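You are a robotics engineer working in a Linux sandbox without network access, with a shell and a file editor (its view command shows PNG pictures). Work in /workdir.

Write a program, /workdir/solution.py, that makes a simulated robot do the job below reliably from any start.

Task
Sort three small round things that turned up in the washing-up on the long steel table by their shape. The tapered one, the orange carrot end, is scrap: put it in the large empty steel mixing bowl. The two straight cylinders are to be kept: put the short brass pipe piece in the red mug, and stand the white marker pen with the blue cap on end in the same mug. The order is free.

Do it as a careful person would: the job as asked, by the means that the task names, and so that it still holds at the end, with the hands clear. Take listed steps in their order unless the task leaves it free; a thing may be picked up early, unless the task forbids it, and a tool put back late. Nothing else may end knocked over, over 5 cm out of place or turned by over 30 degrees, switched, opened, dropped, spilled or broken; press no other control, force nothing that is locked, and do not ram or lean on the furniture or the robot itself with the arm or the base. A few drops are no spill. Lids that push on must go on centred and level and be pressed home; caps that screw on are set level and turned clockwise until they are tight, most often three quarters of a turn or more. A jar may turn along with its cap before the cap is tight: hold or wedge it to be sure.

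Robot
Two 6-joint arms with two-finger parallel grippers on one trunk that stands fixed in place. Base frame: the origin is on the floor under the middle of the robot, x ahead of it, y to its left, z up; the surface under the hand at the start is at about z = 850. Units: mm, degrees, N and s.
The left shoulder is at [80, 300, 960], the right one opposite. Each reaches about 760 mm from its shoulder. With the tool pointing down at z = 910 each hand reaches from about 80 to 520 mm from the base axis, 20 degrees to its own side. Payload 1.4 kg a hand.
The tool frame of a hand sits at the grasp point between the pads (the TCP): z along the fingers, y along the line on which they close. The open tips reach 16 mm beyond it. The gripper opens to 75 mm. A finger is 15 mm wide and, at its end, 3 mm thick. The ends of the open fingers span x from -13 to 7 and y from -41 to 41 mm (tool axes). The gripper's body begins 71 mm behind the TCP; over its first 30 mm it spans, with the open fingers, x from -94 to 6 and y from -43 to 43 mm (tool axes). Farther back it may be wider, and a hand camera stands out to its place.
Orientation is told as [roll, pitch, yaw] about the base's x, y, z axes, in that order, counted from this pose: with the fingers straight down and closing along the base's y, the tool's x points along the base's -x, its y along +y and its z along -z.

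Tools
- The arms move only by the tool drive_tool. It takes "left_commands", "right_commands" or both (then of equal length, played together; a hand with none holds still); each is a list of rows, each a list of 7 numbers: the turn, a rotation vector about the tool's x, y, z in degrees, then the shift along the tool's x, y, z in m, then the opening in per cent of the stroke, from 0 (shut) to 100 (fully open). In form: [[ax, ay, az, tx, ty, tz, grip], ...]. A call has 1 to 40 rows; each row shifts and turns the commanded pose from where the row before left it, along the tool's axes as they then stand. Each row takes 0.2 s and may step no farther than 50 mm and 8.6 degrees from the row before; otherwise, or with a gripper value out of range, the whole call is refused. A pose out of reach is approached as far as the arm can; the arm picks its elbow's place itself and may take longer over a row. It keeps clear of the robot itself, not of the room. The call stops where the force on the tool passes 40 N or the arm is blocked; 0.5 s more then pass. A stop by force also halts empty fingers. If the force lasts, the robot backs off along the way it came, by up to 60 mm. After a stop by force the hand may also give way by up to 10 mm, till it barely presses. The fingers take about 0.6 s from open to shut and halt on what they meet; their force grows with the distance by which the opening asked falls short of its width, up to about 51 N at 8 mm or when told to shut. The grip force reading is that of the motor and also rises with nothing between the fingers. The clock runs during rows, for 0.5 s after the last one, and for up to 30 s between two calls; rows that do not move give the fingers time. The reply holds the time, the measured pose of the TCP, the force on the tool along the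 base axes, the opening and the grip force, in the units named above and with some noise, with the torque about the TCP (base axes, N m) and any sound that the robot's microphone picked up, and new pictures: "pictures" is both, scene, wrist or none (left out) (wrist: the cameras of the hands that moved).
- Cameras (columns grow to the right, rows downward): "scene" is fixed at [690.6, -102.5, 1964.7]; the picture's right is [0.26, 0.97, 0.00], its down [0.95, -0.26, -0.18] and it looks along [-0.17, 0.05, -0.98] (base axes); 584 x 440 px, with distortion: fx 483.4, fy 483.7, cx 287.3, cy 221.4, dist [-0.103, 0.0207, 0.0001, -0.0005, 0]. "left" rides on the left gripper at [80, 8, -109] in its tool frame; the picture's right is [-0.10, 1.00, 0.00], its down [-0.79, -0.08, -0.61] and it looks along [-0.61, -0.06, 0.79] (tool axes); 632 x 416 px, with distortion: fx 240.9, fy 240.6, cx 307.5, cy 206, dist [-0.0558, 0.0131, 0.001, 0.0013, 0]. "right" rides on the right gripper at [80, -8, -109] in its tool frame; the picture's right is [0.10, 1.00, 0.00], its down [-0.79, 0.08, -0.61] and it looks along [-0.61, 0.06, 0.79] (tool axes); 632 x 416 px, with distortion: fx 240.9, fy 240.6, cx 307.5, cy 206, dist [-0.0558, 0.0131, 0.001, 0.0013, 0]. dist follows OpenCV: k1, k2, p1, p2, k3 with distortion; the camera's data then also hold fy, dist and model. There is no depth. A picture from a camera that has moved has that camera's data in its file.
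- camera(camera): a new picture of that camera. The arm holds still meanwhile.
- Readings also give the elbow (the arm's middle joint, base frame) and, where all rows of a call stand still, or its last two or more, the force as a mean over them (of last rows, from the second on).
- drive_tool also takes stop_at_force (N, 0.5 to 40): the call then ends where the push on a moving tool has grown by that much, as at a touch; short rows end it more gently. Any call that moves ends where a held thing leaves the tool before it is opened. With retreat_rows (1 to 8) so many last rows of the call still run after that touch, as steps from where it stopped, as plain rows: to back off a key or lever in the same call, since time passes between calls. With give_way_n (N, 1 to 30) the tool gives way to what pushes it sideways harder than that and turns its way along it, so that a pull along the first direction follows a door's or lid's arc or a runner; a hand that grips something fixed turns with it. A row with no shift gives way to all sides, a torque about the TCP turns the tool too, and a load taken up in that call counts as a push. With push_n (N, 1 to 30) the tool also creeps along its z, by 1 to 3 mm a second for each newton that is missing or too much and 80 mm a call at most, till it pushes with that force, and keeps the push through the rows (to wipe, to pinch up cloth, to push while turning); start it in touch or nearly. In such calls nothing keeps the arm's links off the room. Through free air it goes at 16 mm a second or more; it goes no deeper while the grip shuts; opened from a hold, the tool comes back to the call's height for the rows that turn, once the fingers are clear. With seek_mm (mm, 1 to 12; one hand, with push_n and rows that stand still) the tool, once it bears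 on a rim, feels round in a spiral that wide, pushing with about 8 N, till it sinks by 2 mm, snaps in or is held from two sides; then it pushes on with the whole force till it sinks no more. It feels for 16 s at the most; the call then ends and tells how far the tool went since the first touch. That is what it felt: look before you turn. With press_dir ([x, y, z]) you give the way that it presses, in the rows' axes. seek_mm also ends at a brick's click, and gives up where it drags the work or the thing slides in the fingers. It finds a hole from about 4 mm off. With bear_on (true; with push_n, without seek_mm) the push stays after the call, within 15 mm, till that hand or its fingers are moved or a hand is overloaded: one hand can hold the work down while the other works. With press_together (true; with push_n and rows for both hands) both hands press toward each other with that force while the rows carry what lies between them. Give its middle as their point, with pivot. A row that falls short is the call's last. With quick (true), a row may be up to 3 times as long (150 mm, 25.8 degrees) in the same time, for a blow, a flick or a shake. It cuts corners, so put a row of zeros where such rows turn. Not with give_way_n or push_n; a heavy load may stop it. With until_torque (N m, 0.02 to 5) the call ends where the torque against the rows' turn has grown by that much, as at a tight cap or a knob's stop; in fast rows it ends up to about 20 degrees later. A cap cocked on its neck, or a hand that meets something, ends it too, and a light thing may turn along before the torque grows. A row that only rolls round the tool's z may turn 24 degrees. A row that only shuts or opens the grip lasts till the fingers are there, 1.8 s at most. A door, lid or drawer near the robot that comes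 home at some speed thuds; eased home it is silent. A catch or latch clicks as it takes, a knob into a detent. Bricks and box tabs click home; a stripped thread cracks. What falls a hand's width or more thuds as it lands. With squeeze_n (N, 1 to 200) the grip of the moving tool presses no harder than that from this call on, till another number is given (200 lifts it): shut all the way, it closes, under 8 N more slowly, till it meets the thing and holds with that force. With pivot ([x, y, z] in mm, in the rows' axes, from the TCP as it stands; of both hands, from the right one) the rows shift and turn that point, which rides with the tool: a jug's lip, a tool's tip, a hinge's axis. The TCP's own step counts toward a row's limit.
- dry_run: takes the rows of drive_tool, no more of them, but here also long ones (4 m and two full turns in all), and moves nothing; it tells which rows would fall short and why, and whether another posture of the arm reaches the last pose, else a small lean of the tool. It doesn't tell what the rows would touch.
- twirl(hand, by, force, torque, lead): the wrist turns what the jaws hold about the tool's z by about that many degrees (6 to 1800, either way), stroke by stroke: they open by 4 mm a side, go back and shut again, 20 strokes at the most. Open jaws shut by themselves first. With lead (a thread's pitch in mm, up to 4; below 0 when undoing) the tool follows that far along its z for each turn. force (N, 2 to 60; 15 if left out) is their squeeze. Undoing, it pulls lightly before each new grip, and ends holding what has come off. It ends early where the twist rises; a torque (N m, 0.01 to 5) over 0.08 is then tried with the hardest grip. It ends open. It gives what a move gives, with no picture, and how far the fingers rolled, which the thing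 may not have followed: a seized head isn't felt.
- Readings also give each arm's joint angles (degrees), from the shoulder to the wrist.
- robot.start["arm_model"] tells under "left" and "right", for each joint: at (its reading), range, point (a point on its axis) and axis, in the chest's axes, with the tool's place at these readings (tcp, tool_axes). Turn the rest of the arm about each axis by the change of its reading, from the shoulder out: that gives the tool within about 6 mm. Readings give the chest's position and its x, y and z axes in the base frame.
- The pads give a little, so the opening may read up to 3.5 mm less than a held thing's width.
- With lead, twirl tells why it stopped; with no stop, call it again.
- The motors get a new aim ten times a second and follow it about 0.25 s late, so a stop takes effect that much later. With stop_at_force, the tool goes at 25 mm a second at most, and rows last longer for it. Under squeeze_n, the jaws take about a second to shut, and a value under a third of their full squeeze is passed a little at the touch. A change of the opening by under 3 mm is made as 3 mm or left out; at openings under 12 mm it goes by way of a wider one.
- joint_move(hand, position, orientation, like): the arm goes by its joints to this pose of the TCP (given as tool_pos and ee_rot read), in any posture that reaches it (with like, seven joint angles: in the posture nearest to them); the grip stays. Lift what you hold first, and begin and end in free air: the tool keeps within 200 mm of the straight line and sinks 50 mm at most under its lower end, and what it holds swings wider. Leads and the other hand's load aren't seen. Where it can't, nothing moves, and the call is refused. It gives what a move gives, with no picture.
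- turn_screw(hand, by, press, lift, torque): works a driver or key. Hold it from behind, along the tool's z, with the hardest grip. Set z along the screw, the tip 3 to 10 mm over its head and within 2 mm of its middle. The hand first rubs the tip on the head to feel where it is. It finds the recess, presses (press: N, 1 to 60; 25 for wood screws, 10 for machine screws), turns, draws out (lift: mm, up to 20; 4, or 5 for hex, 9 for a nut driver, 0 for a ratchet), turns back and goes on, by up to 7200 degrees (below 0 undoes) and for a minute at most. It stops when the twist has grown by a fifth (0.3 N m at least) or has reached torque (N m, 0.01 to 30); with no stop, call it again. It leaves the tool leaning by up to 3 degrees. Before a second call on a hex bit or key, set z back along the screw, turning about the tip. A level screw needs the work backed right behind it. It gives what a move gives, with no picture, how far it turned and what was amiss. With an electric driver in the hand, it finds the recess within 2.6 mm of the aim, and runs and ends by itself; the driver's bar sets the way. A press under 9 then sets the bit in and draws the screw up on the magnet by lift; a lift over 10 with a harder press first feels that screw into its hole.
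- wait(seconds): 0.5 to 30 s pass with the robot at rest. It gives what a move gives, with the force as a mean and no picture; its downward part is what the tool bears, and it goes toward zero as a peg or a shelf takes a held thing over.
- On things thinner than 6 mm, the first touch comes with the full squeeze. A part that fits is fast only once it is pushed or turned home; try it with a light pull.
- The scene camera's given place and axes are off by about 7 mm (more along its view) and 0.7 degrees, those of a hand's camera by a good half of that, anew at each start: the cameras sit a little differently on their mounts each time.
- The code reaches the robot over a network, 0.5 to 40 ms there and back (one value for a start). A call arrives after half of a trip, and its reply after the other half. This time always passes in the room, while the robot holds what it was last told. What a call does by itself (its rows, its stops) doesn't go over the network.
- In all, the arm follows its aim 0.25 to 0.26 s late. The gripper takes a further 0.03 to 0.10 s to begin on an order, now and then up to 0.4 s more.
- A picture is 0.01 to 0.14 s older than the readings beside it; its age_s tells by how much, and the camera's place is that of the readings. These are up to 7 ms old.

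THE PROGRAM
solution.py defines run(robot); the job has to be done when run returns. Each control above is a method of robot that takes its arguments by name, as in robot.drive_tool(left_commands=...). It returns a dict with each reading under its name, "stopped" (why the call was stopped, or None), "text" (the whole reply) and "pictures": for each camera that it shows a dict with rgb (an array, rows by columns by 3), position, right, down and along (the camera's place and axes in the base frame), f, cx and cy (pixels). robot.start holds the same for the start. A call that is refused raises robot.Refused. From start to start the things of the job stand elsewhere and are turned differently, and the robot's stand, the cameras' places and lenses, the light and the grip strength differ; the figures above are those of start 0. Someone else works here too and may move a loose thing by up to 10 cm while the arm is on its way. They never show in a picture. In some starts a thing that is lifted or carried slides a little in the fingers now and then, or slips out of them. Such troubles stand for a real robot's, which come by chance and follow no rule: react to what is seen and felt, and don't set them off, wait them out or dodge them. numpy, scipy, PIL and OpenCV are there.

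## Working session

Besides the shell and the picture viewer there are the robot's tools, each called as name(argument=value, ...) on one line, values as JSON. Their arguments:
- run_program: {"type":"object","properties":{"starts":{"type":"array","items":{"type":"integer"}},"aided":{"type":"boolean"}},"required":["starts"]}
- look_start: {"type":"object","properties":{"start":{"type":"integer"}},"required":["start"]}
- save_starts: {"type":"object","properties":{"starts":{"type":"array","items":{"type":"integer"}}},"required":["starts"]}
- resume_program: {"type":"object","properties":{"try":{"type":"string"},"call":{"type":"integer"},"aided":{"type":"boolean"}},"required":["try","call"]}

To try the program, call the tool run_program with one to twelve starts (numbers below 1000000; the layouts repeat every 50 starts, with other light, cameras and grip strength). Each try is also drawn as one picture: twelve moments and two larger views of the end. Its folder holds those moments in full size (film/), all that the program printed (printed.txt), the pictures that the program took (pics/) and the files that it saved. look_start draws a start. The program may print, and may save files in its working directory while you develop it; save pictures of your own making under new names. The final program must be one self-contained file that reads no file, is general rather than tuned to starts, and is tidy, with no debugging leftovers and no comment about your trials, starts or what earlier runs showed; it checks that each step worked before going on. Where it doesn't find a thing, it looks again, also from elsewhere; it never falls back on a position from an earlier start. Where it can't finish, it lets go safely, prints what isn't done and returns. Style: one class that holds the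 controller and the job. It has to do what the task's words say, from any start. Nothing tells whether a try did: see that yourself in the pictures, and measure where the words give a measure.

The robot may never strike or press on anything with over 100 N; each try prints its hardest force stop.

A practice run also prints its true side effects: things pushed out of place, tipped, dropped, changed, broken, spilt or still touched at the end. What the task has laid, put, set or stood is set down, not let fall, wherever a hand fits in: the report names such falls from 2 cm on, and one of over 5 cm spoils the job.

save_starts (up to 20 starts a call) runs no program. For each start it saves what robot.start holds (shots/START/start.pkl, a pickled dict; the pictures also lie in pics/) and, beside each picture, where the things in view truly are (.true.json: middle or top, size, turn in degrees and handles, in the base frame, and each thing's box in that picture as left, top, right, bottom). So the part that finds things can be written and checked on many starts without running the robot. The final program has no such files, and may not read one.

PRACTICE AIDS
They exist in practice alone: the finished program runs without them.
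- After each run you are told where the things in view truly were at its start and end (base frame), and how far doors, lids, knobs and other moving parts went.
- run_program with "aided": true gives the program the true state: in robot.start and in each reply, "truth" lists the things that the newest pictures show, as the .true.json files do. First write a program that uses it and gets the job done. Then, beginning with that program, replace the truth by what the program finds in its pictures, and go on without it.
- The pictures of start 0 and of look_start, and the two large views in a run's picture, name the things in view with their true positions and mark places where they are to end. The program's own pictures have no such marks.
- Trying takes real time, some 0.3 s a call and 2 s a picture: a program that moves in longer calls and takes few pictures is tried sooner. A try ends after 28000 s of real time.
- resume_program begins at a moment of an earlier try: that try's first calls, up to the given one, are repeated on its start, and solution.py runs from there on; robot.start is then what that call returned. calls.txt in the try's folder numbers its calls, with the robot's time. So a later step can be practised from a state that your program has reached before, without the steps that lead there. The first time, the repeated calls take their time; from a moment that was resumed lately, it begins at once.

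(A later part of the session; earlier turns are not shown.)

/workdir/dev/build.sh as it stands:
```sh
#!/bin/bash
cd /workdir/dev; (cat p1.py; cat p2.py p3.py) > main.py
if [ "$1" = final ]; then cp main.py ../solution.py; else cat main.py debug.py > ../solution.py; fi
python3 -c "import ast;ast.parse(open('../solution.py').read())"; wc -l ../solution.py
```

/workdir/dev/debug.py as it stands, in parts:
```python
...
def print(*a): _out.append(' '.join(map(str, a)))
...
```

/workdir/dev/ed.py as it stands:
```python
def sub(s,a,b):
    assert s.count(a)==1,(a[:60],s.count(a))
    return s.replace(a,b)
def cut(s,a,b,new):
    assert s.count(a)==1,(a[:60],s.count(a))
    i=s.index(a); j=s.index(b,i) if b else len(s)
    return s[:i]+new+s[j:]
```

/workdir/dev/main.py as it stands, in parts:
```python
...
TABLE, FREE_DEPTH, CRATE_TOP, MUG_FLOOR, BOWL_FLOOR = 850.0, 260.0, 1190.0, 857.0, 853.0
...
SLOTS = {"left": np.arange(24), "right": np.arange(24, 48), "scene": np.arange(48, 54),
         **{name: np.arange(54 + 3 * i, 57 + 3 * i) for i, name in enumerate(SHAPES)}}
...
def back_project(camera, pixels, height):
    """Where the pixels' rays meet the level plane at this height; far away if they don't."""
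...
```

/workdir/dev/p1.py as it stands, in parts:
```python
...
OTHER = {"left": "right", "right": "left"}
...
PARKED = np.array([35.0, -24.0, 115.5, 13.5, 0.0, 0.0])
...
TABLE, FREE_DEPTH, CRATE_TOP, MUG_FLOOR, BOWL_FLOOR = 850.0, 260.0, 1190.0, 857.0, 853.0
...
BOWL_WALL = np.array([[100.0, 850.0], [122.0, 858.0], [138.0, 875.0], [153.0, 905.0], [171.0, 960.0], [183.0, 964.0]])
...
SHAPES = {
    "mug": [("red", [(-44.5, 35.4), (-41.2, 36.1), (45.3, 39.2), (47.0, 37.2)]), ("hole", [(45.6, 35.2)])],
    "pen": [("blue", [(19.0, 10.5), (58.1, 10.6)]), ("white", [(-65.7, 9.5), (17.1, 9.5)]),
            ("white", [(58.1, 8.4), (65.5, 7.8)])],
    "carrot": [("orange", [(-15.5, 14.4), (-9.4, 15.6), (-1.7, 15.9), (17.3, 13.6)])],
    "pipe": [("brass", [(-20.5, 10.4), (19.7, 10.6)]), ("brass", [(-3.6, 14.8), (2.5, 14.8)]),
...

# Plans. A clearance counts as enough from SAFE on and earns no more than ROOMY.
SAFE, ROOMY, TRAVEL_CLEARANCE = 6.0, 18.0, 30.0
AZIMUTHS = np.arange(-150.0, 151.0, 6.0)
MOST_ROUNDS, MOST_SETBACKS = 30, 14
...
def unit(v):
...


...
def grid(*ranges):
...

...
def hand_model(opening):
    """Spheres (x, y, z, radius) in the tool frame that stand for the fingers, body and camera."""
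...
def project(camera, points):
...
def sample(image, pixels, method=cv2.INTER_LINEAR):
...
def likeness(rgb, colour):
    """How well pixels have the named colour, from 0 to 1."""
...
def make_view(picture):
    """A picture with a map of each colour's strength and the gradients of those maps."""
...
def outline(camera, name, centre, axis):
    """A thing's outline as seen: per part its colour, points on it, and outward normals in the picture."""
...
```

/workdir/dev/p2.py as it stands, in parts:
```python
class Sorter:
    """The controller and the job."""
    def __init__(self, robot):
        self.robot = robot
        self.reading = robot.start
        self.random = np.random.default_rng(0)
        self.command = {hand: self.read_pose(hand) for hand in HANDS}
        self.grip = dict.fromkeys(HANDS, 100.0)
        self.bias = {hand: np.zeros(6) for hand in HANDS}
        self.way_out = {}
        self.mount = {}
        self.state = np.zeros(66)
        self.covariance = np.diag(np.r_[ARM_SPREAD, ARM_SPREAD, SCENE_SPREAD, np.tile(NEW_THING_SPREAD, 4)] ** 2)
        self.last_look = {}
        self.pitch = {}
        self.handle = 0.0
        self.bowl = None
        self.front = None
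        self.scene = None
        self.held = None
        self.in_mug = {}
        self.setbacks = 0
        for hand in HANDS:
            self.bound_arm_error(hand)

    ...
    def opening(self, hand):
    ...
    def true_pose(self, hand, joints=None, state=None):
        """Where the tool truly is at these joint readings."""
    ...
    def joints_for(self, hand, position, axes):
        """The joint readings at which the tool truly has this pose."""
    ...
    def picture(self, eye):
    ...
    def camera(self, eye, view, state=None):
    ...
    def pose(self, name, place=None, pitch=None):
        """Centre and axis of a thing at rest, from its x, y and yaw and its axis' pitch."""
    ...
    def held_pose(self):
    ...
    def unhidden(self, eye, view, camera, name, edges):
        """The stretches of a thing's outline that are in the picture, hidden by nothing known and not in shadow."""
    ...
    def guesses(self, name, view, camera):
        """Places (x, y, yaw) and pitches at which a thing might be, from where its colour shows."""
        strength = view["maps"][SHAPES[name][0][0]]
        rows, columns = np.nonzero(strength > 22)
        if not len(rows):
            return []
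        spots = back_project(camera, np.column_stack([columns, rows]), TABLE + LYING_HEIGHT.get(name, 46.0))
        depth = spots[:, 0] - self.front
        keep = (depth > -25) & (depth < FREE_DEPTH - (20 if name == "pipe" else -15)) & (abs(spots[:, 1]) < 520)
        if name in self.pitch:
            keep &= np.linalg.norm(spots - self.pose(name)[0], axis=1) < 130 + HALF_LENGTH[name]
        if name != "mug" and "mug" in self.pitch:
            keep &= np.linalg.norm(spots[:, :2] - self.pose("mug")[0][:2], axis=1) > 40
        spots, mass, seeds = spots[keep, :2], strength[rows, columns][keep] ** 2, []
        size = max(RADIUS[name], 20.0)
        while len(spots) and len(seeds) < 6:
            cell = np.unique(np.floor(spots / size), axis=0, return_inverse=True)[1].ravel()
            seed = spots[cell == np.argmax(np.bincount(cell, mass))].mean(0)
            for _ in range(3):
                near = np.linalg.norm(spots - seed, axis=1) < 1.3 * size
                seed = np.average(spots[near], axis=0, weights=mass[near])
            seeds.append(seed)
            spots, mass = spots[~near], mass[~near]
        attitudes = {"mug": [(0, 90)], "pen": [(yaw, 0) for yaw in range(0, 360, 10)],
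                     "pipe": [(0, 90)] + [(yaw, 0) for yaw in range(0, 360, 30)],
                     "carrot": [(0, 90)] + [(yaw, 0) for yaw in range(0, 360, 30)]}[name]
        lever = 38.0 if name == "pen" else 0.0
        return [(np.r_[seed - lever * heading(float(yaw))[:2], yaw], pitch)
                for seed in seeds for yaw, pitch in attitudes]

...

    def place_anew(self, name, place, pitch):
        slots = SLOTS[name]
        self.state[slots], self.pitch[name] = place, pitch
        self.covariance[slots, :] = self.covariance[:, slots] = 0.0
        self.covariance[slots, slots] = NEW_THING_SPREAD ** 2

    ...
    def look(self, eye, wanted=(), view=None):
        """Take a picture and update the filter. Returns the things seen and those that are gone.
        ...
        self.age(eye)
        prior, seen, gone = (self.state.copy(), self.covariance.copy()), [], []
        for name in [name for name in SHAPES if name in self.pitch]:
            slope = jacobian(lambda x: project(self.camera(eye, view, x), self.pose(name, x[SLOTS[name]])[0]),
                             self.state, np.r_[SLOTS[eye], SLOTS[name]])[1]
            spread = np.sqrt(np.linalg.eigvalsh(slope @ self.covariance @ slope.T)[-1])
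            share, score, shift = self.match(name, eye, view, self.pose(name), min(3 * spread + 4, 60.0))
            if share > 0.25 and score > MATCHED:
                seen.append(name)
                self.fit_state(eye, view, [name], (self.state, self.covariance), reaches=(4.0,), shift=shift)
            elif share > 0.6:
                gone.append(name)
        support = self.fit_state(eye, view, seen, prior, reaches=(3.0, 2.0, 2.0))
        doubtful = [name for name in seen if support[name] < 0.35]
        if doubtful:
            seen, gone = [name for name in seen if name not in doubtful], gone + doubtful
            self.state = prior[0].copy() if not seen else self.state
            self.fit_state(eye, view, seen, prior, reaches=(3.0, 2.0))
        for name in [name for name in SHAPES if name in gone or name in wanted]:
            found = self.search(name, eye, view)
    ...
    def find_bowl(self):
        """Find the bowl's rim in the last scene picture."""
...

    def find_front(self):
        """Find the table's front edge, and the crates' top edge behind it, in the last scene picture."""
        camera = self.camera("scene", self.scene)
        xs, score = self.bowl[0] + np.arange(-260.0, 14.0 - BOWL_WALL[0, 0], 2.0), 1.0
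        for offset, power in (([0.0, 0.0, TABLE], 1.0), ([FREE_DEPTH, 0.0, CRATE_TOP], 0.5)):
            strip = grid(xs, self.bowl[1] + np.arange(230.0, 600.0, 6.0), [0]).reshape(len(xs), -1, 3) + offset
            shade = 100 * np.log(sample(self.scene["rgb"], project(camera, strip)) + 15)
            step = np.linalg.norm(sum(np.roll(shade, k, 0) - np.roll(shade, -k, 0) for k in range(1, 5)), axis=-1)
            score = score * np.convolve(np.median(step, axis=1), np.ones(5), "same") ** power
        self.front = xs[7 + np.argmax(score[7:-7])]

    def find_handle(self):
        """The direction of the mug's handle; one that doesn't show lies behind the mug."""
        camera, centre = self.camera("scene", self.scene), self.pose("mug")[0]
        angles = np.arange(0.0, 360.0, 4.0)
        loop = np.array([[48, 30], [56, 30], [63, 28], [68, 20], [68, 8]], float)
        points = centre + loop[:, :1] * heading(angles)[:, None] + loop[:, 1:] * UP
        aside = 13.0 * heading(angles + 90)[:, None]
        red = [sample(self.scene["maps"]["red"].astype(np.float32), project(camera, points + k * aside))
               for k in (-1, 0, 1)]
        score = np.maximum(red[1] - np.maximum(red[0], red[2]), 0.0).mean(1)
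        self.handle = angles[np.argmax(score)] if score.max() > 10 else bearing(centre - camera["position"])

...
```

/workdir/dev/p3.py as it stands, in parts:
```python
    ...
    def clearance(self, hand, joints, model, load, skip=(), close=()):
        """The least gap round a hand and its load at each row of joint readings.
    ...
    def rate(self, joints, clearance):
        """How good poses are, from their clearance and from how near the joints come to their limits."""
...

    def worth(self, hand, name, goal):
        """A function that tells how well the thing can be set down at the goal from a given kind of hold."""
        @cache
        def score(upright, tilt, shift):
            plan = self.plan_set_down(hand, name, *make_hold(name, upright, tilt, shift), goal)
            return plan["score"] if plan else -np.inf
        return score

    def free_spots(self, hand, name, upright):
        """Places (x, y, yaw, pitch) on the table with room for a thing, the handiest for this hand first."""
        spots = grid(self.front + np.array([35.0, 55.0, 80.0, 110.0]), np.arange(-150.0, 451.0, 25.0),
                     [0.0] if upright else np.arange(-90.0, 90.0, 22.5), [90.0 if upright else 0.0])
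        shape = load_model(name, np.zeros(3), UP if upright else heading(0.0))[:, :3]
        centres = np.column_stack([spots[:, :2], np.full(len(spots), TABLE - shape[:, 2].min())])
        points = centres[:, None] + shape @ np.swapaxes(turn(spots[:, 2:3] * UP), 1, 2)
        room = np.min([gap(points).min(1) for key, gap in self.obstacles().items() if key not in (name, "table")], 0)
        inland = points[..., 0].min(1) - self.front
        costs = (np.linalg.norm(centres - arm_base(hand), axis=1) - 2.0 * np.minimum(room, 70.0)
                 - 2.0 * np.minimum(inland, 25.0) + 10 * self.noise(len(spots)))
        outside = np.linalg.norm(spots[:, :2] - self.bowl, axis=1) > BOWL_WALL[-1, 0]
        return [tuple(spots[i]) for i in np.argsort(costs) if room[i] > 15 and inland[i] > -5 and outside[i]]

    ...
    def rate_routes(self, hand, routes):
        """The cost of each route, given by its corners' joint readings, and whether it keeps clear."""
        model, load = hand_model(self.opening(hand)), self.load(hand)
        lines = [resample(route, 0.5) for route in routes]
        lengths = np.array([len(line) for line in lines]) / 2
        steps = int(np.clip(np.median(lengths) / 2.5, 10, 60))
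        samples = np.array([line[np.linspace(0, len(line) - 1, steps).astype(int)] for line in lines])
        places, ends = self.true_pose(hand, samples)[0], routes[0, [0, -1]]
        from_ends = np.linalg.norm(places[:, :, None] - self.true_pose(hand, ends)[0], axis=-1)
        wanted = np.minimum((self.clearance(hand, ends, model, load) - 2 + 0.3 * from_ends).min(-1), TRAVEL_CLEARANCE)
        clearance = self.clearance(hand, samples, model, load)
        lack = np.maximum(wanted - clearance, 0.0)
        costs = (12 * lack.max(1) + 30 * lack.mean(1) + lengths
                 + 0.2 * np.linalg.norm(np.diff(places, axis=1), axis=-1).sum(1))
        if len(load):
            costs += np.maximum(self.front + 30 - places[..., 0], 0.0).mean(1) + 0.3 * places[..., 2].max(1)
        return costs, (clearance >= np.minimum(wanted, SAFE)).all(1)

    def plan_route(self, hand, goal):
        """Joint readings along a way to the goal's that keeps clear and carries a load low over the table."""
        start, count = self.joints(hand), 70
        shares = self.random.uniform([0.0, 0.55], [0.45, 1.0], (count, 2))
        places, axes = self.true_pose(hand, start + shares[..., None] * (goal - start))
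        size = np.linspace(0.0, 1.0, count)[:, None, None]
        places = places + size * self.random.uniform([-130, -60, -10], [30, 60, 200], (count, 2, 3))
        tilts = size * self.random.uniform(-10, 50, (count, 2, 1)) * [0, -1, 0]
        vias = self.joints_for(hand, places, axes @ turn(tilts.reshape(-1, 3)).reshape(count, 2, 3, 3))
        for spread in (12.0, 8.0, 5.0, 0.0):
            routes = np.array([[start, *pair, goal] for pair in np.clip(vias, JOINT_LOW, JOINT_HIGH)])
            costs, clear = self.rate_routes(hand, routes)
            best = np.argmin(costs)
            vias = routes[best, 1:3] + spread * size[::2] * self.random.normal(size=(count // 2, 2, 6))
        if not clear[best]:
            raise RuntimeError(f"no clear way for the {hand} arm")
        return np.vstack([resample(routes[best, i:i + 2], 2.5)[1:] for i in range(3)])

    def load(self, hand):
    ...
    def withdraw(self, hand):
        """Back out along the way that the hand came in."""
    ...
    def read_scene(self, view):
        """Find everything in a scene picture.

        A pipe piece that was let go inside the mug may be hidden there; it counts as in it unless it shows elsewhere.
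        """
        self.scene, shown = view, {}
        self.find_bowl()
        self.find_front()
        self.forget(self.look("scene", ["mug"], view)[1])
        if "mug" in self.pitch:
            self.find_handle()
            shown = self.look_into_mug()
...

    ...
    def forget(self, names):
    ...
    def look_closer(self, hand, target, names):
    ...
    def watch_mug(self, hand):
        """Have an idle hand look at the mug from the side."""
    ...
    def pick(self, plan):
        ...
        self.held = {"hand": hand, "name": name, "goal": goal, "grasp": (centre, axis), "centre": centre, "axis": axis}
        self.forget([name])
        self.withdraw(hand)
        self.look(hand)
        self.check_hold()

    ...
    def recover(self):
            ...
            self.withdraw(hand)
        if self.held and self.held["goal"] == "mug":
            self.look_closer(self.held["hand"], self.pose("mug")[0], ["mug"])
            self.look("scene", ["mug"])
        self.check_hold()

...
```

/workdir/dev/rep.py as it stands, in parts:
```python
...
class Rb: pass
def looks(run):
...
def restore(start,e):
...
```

View /workdir/dev/m1.png

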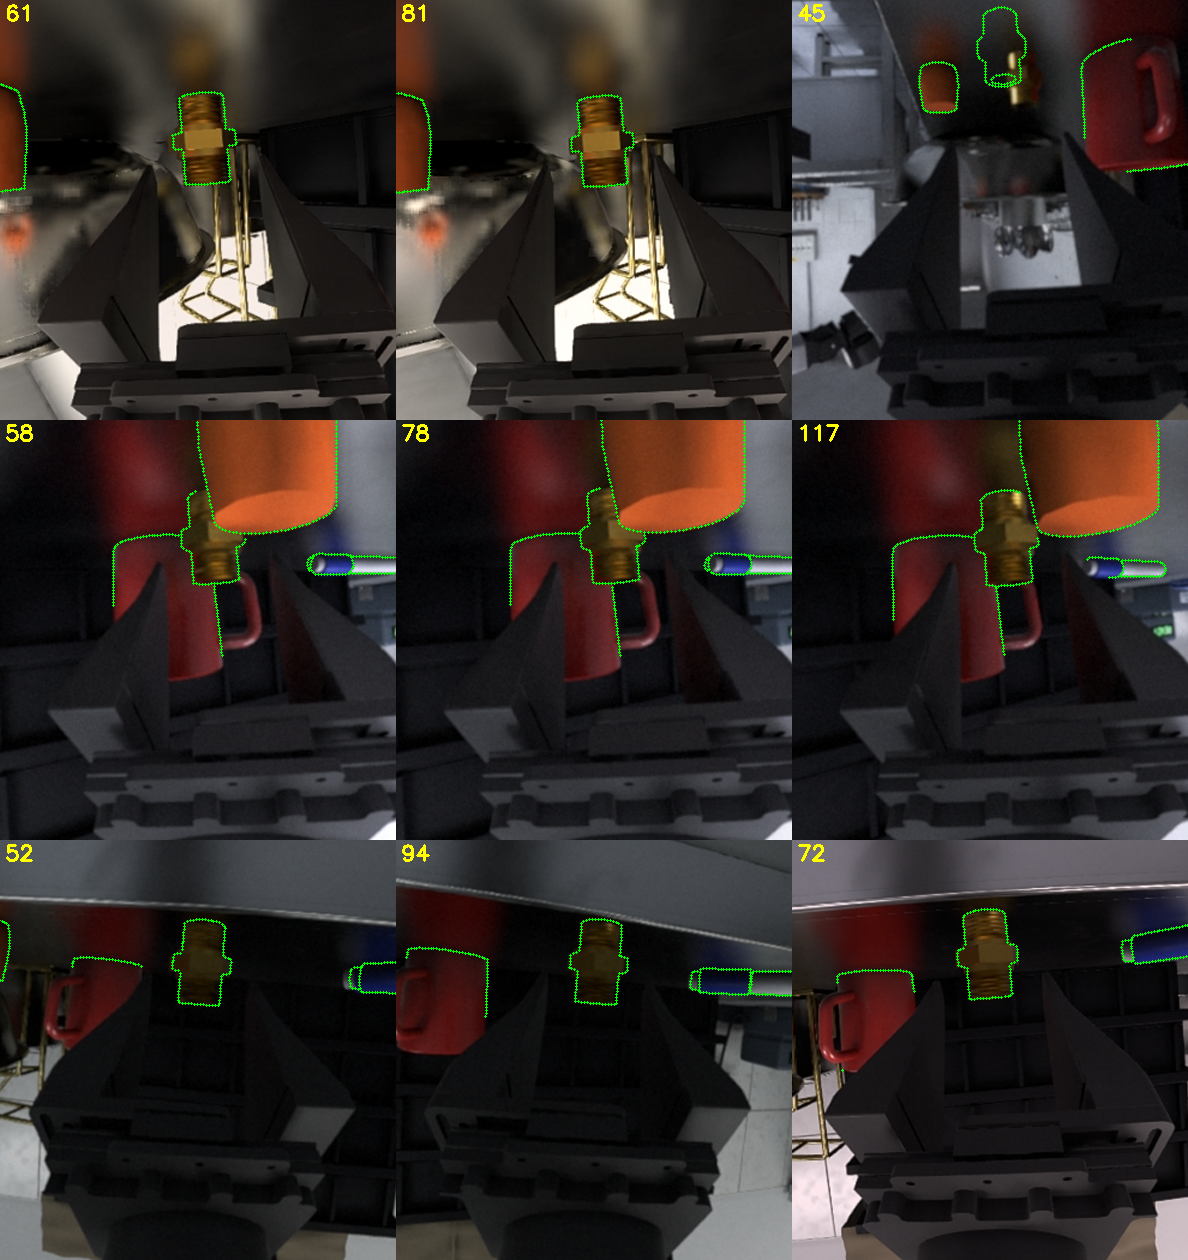

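```bash
cd /workdir/dev && python3 - <<'E'
from ed import *
s=open('p2.py').read()
s=sub(s,'''        xs, score = self.bowl[0] + np.arange(-260.0, 14.0 - BOWL_WALL[0, 0], 2.0), 1.0
''','''        low, high = (self.front - 10, self.front + 10) if self.front else self.bowl[0] - BOWL_WALL[[-2, 0], 0] + [0, 4]
        xs, score = np.arange(low - 14.0, high + 15.0, 2.0), 1.0
''')
s=sub(s,'''        """Find the table's front edge, and the crates' top edge behind it, in the last scene picture."""
''','''        """Find the table's front edge, which runs under the bowl's flank, and the crates' top edge behind it."""
''')
s=sub(s,'''        keep = (depth > -25) & (depth < FREE_DEPTH - (20 if name == "pipe" else -15)) & (abs(spots[:, 1]) < 520)
''','''        keep = (depth > -25) & (depth < FREE_DEPTH - (20 if name == "pipe" else -15))
        keep &= (spots[:, 1] > self.bowl[1] - BOWL_WALL[-1, 0]) & (spots[:, 1] < 520)
''')
s=sub(s,'''    def place_anew(self''','''    def filling(self, name, eye, view):
        """How well a thing's colour fills its outline. That tells even where its edges are lost in the dark."""
        camera, (centre, axis) = self.camera(eye, view), self.pose(name)
        edges = [part for part in outline(camera, name, centre, axis) if part[0] == SHAPES[name][0][0]]
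        inner = [(colour, points + 0.35 * (points.mean(0) - points), outward) for colour, points, outward in edges]
        fits = [likeness(sample(view["rgb"], project(camera, points[None])), colour)[0]
                for colour, points, _ in self.unhidden(eye, view, camera, name, inner)]
        return np.concatenate(fits).mean() if fits else 0.0

    def place_anew(self''')
s=sub(s,'''                seen.append(name)
        if self.held and self.held["hand"] == eye:''','''                seen.append(name)
            elif name in gone and self.filling(name, eye, view) > 0.7:
                seen.append(name)
        if self.held and self.held["hand"] == eye:''')
open('p2.py','w').write(s)

s=open('p3.py').read()
s=sub(s,'''    def worth(self''','''    def plan_lift(self, hand, way_in):
        """The way up for a thing just gripped: away from the table's edge where there is room for that."""
        position, axes = self.true_pose(hand)
        ways = np.vstack([way_in, 55.0 * unit(grid([0.0, 0.4, 0.8], [-0.6, 0.0, 0.6], [1.0]))])
        line = position + ways[:, None] * np.linspace(0.2, 1.0, 5)[:, None]
        joints = self.joints_for(hand, line, np.broadcast_to(axes, line.shape + (3,)))
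        along = self.rate(joints, self.clearance(hand, joints, hand_model(self.opening(hand)), self.load(hand),
                                                 close=("table",)))
        inland = np.minimum(self.held_pose()[0][0] + ways[:, 0] - self.front, INLAND)
        return position + ways[np.argmax(along.mean(1) + 0.3 * inland + 0.1 * ways[:, 2])], axes

    def worth(self''')
s=sub(s,'''        self.forget([name])
        self.withdraw(hand)
''','''        self.forget([name])
        self.way_out[hand] = self.plan_lift(hand, plan["way"])
        self.withdraw(hand)
''')
s=sub(s,'''        places, ends = self.true_pose(hand, samples)[0], routes[0, [0, -1]]
''','''        (places, axes), ends = self.true_pose(hand, samples), routes[0, [0, -1]]
''')
s=sub(s,'''            costs += np.maximum(self.front + 30 - places[..., 0], 0.0).mean(1) + 0.3 * places[..., 2].max(1)
''','''            centres = places + axes @ self.held["centre"]
            outward = np.maximum(self.front + INLAND - centres[..., 0], 0.0)
            costs += 2.0 * outward.mean(1) + outward.max(1) + 0.3 * centres[..., 2].max(1)
''')
s=sub(s,'''self.random.uniform([-130, -60, -10], [30, 60, 200], (count, 2, 3))''','''self.random.uniform([-130, -60, -10], [70, 60, 200], (count, 2, 3))''')
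s=sub(s,'''np.array([35.0, 55.0, 80.0, 110.0])''','''np.array([40.0, 60.0, 85.0, 110.0])''')
s=sub(s,'''- 2.0 * np.minimum(inland, 25.0) +''','''- 2.0 * np.minimum(inland, 45.0) +''')
s=sub(s,'''inland[i] > -5 and''','''inland[i] > 5 and''')
s=sub(s,'''        if self.held and self.held["goal"] == "mug":
            self.look_closer(self.held["hand"], self.pose("mug")[0], ["mug"])
            self.look("scene", ["mug"])
''','''        if self.held and self.held["goal"] == "mug":
            self.watch_mug(OTHER[self.held["hand"]])
            self.look("scene", ["mug"])
''')
open('p3.py','w').write(s)
s=open('p1.py').read()
s=sub(s,'''# Plans. A clearance counts as enough from SAFE on and earns no more than ROOMY.
SAFE, ROOMY, TRAVEL_CLEARANCE = 6.0, 18.0, 30.0
''','''# Plans. A clearance counts as enough from SAFE on and earns no more than ROOMY. A load is best
# carried INLAND of the table's front edge.
SAFE, ROOMY, TRAVEL_CLEARANCE, INLAND = 6.0, 18.0, 30.0, 90.0
''')
open('p1.py','w').write(s)
E
./build.sh
cat > tf.py <<'E'
# front edge on all scene looks, and filling of things
exec(open('rep.py').read().split("if __name__")[0])
import glob,os,json
for s in sorted(map(int,os.listdir('../shots'))):
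    st=pickle.load(open(f'../shots/{s}/start.pkl','rb')); rb=Rb(); rb.start=st; S=Sorter(rb); S.scene=make_view(st['pictures']['scene']); S.find_bowl(); S.find_front()
    print(f"{s}:{S.front-S.bowl[0]+108:.0f}",end=' ')
print()
for d in sorted(sum([glob.glob(f'../runs/{a}_start*') for a in sys.argv[1:]],[])):
    run=os.path.basename(d); start,E=looks(run); o=[]; front=None
    for i in E:
        if E[i][0]['eye']!='scene' or len(o)>7: continue
        S,view=restore(start,E[i])
        if S.held or np.abs(S.joints('left')-PARKED).max()>5 and i: continue
        S.scene=view; S.front=front; S.find_bowl(); S.find_front(); front=S.front; o.append(S.front-S.bowl[0]+108)
    print(run,np.array(o).round())
E
python3 tf.py 011 012 013 014
```

```text
1561 ../solution.py
0:-1 1:-5 2:-5 3:-1 4:-7 5:-3 6:-5 7:-1 8:3 10:5 11:-3 12:-7 13:-3 14:-13 15:3 16:-7 17:11 18:-5 19:-1 20:9 21:-3 22:-3 23:-5 24:-3 25:-5 26:-9 27:-7 28:3 29:-3 
011_start0 [-1.  4.  2.  0. -1.  0.]
011_start1 [-7. -5. -6. -5. -5. -4.]
011_start2 [-5. -1.  0.  0.  0.  0.  0.  0.]
011_start3 [  1.   1.  -9. -14. -15. -14. -14. -14.]
012_start3 [  1.   1.  -9. -15. -15. -15. -15.]
012_start4 [-5. -6. -7. -8. -8. -7.]
012_start5 [-3.  1. -1. -3.  0.  0. -1.]
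012_start6 [-5. -6. -3. -5. -5. -3.]
012_start7 [-1. -1. -8. -2. -4. -4. -4.]
012_start8 [3. 2. 2. 3. 3. 1. 1. 1.]
013_start10 [-3.  2. -3. -2.  4. -3. -3.  2.]
013_start11 [-1. -1. -2. -1.  0. -1.]
013_start5 [-3.  1. -1. -3. -7. -7.]
013_start8 [3. 2. 2. 2. 1. 1.]
014_start12 [-7. 14. 21. 23. 23. 23. 23. 23.]
014_start13 [-1.  4.  0.  2.  2.  2.  2.  2.]
014_start14 [-13. -11. -11.  -9.  -9. -10. -10. -10.]
014_start15 [1. 1. 8. 3. 3. 3. 2. 2.]
014_start16 [-5. -3. -3. -3. -3. -1. -4. -1.]
014_start17 [11.  2. -1.  1.  2.  1.]
```

```bash
cd /workdir/dev && python3 - <<'E'
from ed import *
s=open('p2.py').read()
s=cut(s,'''    def find_front(self''','''    def find_handle(self''','''    def find_front(self):
        """A pixel on the table's front edge. That runs under the bowl's flank, the crates' top edge behind it."""
        camera = self.camera("scene", self.scene)
        xs, score = self.bowl[0] - np.arange(BOWL_WALL[0, 0] - 18.0, BOWL_WALL[-1, 0], 2.0), 1.0
        ys = self.bowl[1] + np.arange(230.0, 600.0, 6.0)
        for offset, power in (([0.0, 0.0, TABLE], 1.0), ([FREE_DEPTH, 0.0, CRATE_TOP], 0.5)):
            strip = grid(xs, ys, [0]).reshape(len(xs), -1, 3) + offset
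            shade = 100 * np.log(sample(self.scene["rgb"], project(camera, strip)) + 15)
            step = np.linalg.norm(sum(np.roll(shade, k, 0) - np.roll(shade, -k, 0) for k in range(1, 5)), axis=-1)
            score = score * np.convolve(np.median(step, axis=1), np.ones(5), "same") ** power
        return project(camera, np.array([xs[7 + np.argmax(score[7:-7])], ys.mean(), TABLE]))

''')
s=sub(s,'''        self.front = None
''','''        self.front_pixel = None
        self.front = None
''')
open('p2.py','w').write(s)
s=open('p3.py').read()
s=sub(s,'''        self.find_front()
''','''        if self.front_pixel is None:
            self.front_pixel = self.find_front()
        self.front = back_project(self.camera("scene", view), self.front_pixel, TABLE)[0, 0]
''')
open('p3.py','w').write(s)
E
./build.sh
cat > tf.py <<'E'
# front edge on all start pictures, and filling of things
exec(open('rep.py').read().split("if __name__")[0])
import glob,os,json
for s in sorted(map(int,os.listdir('../shots'))):
    st=pickle.load(open(f'../shots/{s}/start.pkl','rb')); rb=Rb(); rb.start=st; S=Sorter(rb); S.read_scene(make_view(st['pictures']['scene']))
    print(f"{s}:{S.front-S.bowl[0]+108:.0f}",end=' ')
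print()
for d in sorted(sum([glob.glob(f'../runs/{a}_start*') for a in sys.argv[1:]],[])):
    run=os.path.basename(d); start,E=looks(run); o=[]
    for i in list(E)[:45]:
        if E[i][0]['eye']=='scene' or 'pipe' not in E[i][0]['wanted']: continue
        S,view=restore(start,E[i])
        if 'pipe' not in S.pitch or not S.pitch['pipe']: continue
        eye=E[i][0]['eye']; r=S.look(eye,['pipe'],view); f=S.filling('pipe',eye,view); S.state[SLOTS['pipe'][:2]]+=8*S.true_pose(eye)[1][:2,1]
        o.append(f"{'' if 'pipe' in r[0] else '!'}{f:.2f}/{S.filling('pipe',eye,view):.2f}")
    print(run,*o)
E
python3 tf.py 013 014
```

```text
1564 ../solution.py
0:0 1:-6 2:-4 3:0 4:-6 5:-2 6:-4 7:0 8:4 10:6 11:-2 12:-8 13:-4 14:2 15:2 16:-8 17:12 18:-4 19:0 20:8 21:-4 22:-4 23:-2 24:-2 25:-4 26:-10 27:-8 28:2 29:-2 
013_start10 0.95/0.57 0.97/0.56 0.99/0.55 1.00/0.56 0.88/0.57 0.93/0.57 0.86/0.56
013_start11 0.93/0.55 0.78/0.54 0.87/0.55 0.87/0.55
013_start5 0.99/0.79 1.00/0.64 1.00/0.60 0.99/0.60
013_start8 0.95/0.61 0.76/0.51 0.72/0.54 0.77/0.49
014_start12 0.99/0.80
014_start13 0.92/0.71 0.94/0.54 0.92/0.55 0.96/0.54
014_start14 0.95/0.63 0.80/0.51 0.92/0.66 0.98/0.78 0.87/0.82 0.84/0.84 0.98/0.76 0.90/0.87 0.84/0.84 0.96/0.58 0.90/0.75 0.89/0.71
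014_start15 0.94/0.69 !0.33/0.28 0.98/0.56 1.00/0.60 0.97/0.60 0.96/0.57 1.00/0.59 0.96/0.58 0.99/0.53 1.00/0.53 1.00/0.50 0.99/0.60 1.00/0.64 0.91/0.72 0.98/0.57 1.00/0.55 0.96/0.56 0.88/0.57 0.99/0.58 1.00/0.49 0.83/0.53 0.96/0.51 0.99/0.51
014_start16 0.89/0.54 1.00/0.63 1.00/0.58 1.00/0.54 1.00/0.59 0.99/0.56 0.98/0.56 1.00/0.62 1.00/0.58 1.00/0.54
014_start17 1.00/0.67 0.97/0.58 0.98/0.57 1.00/0.60
```

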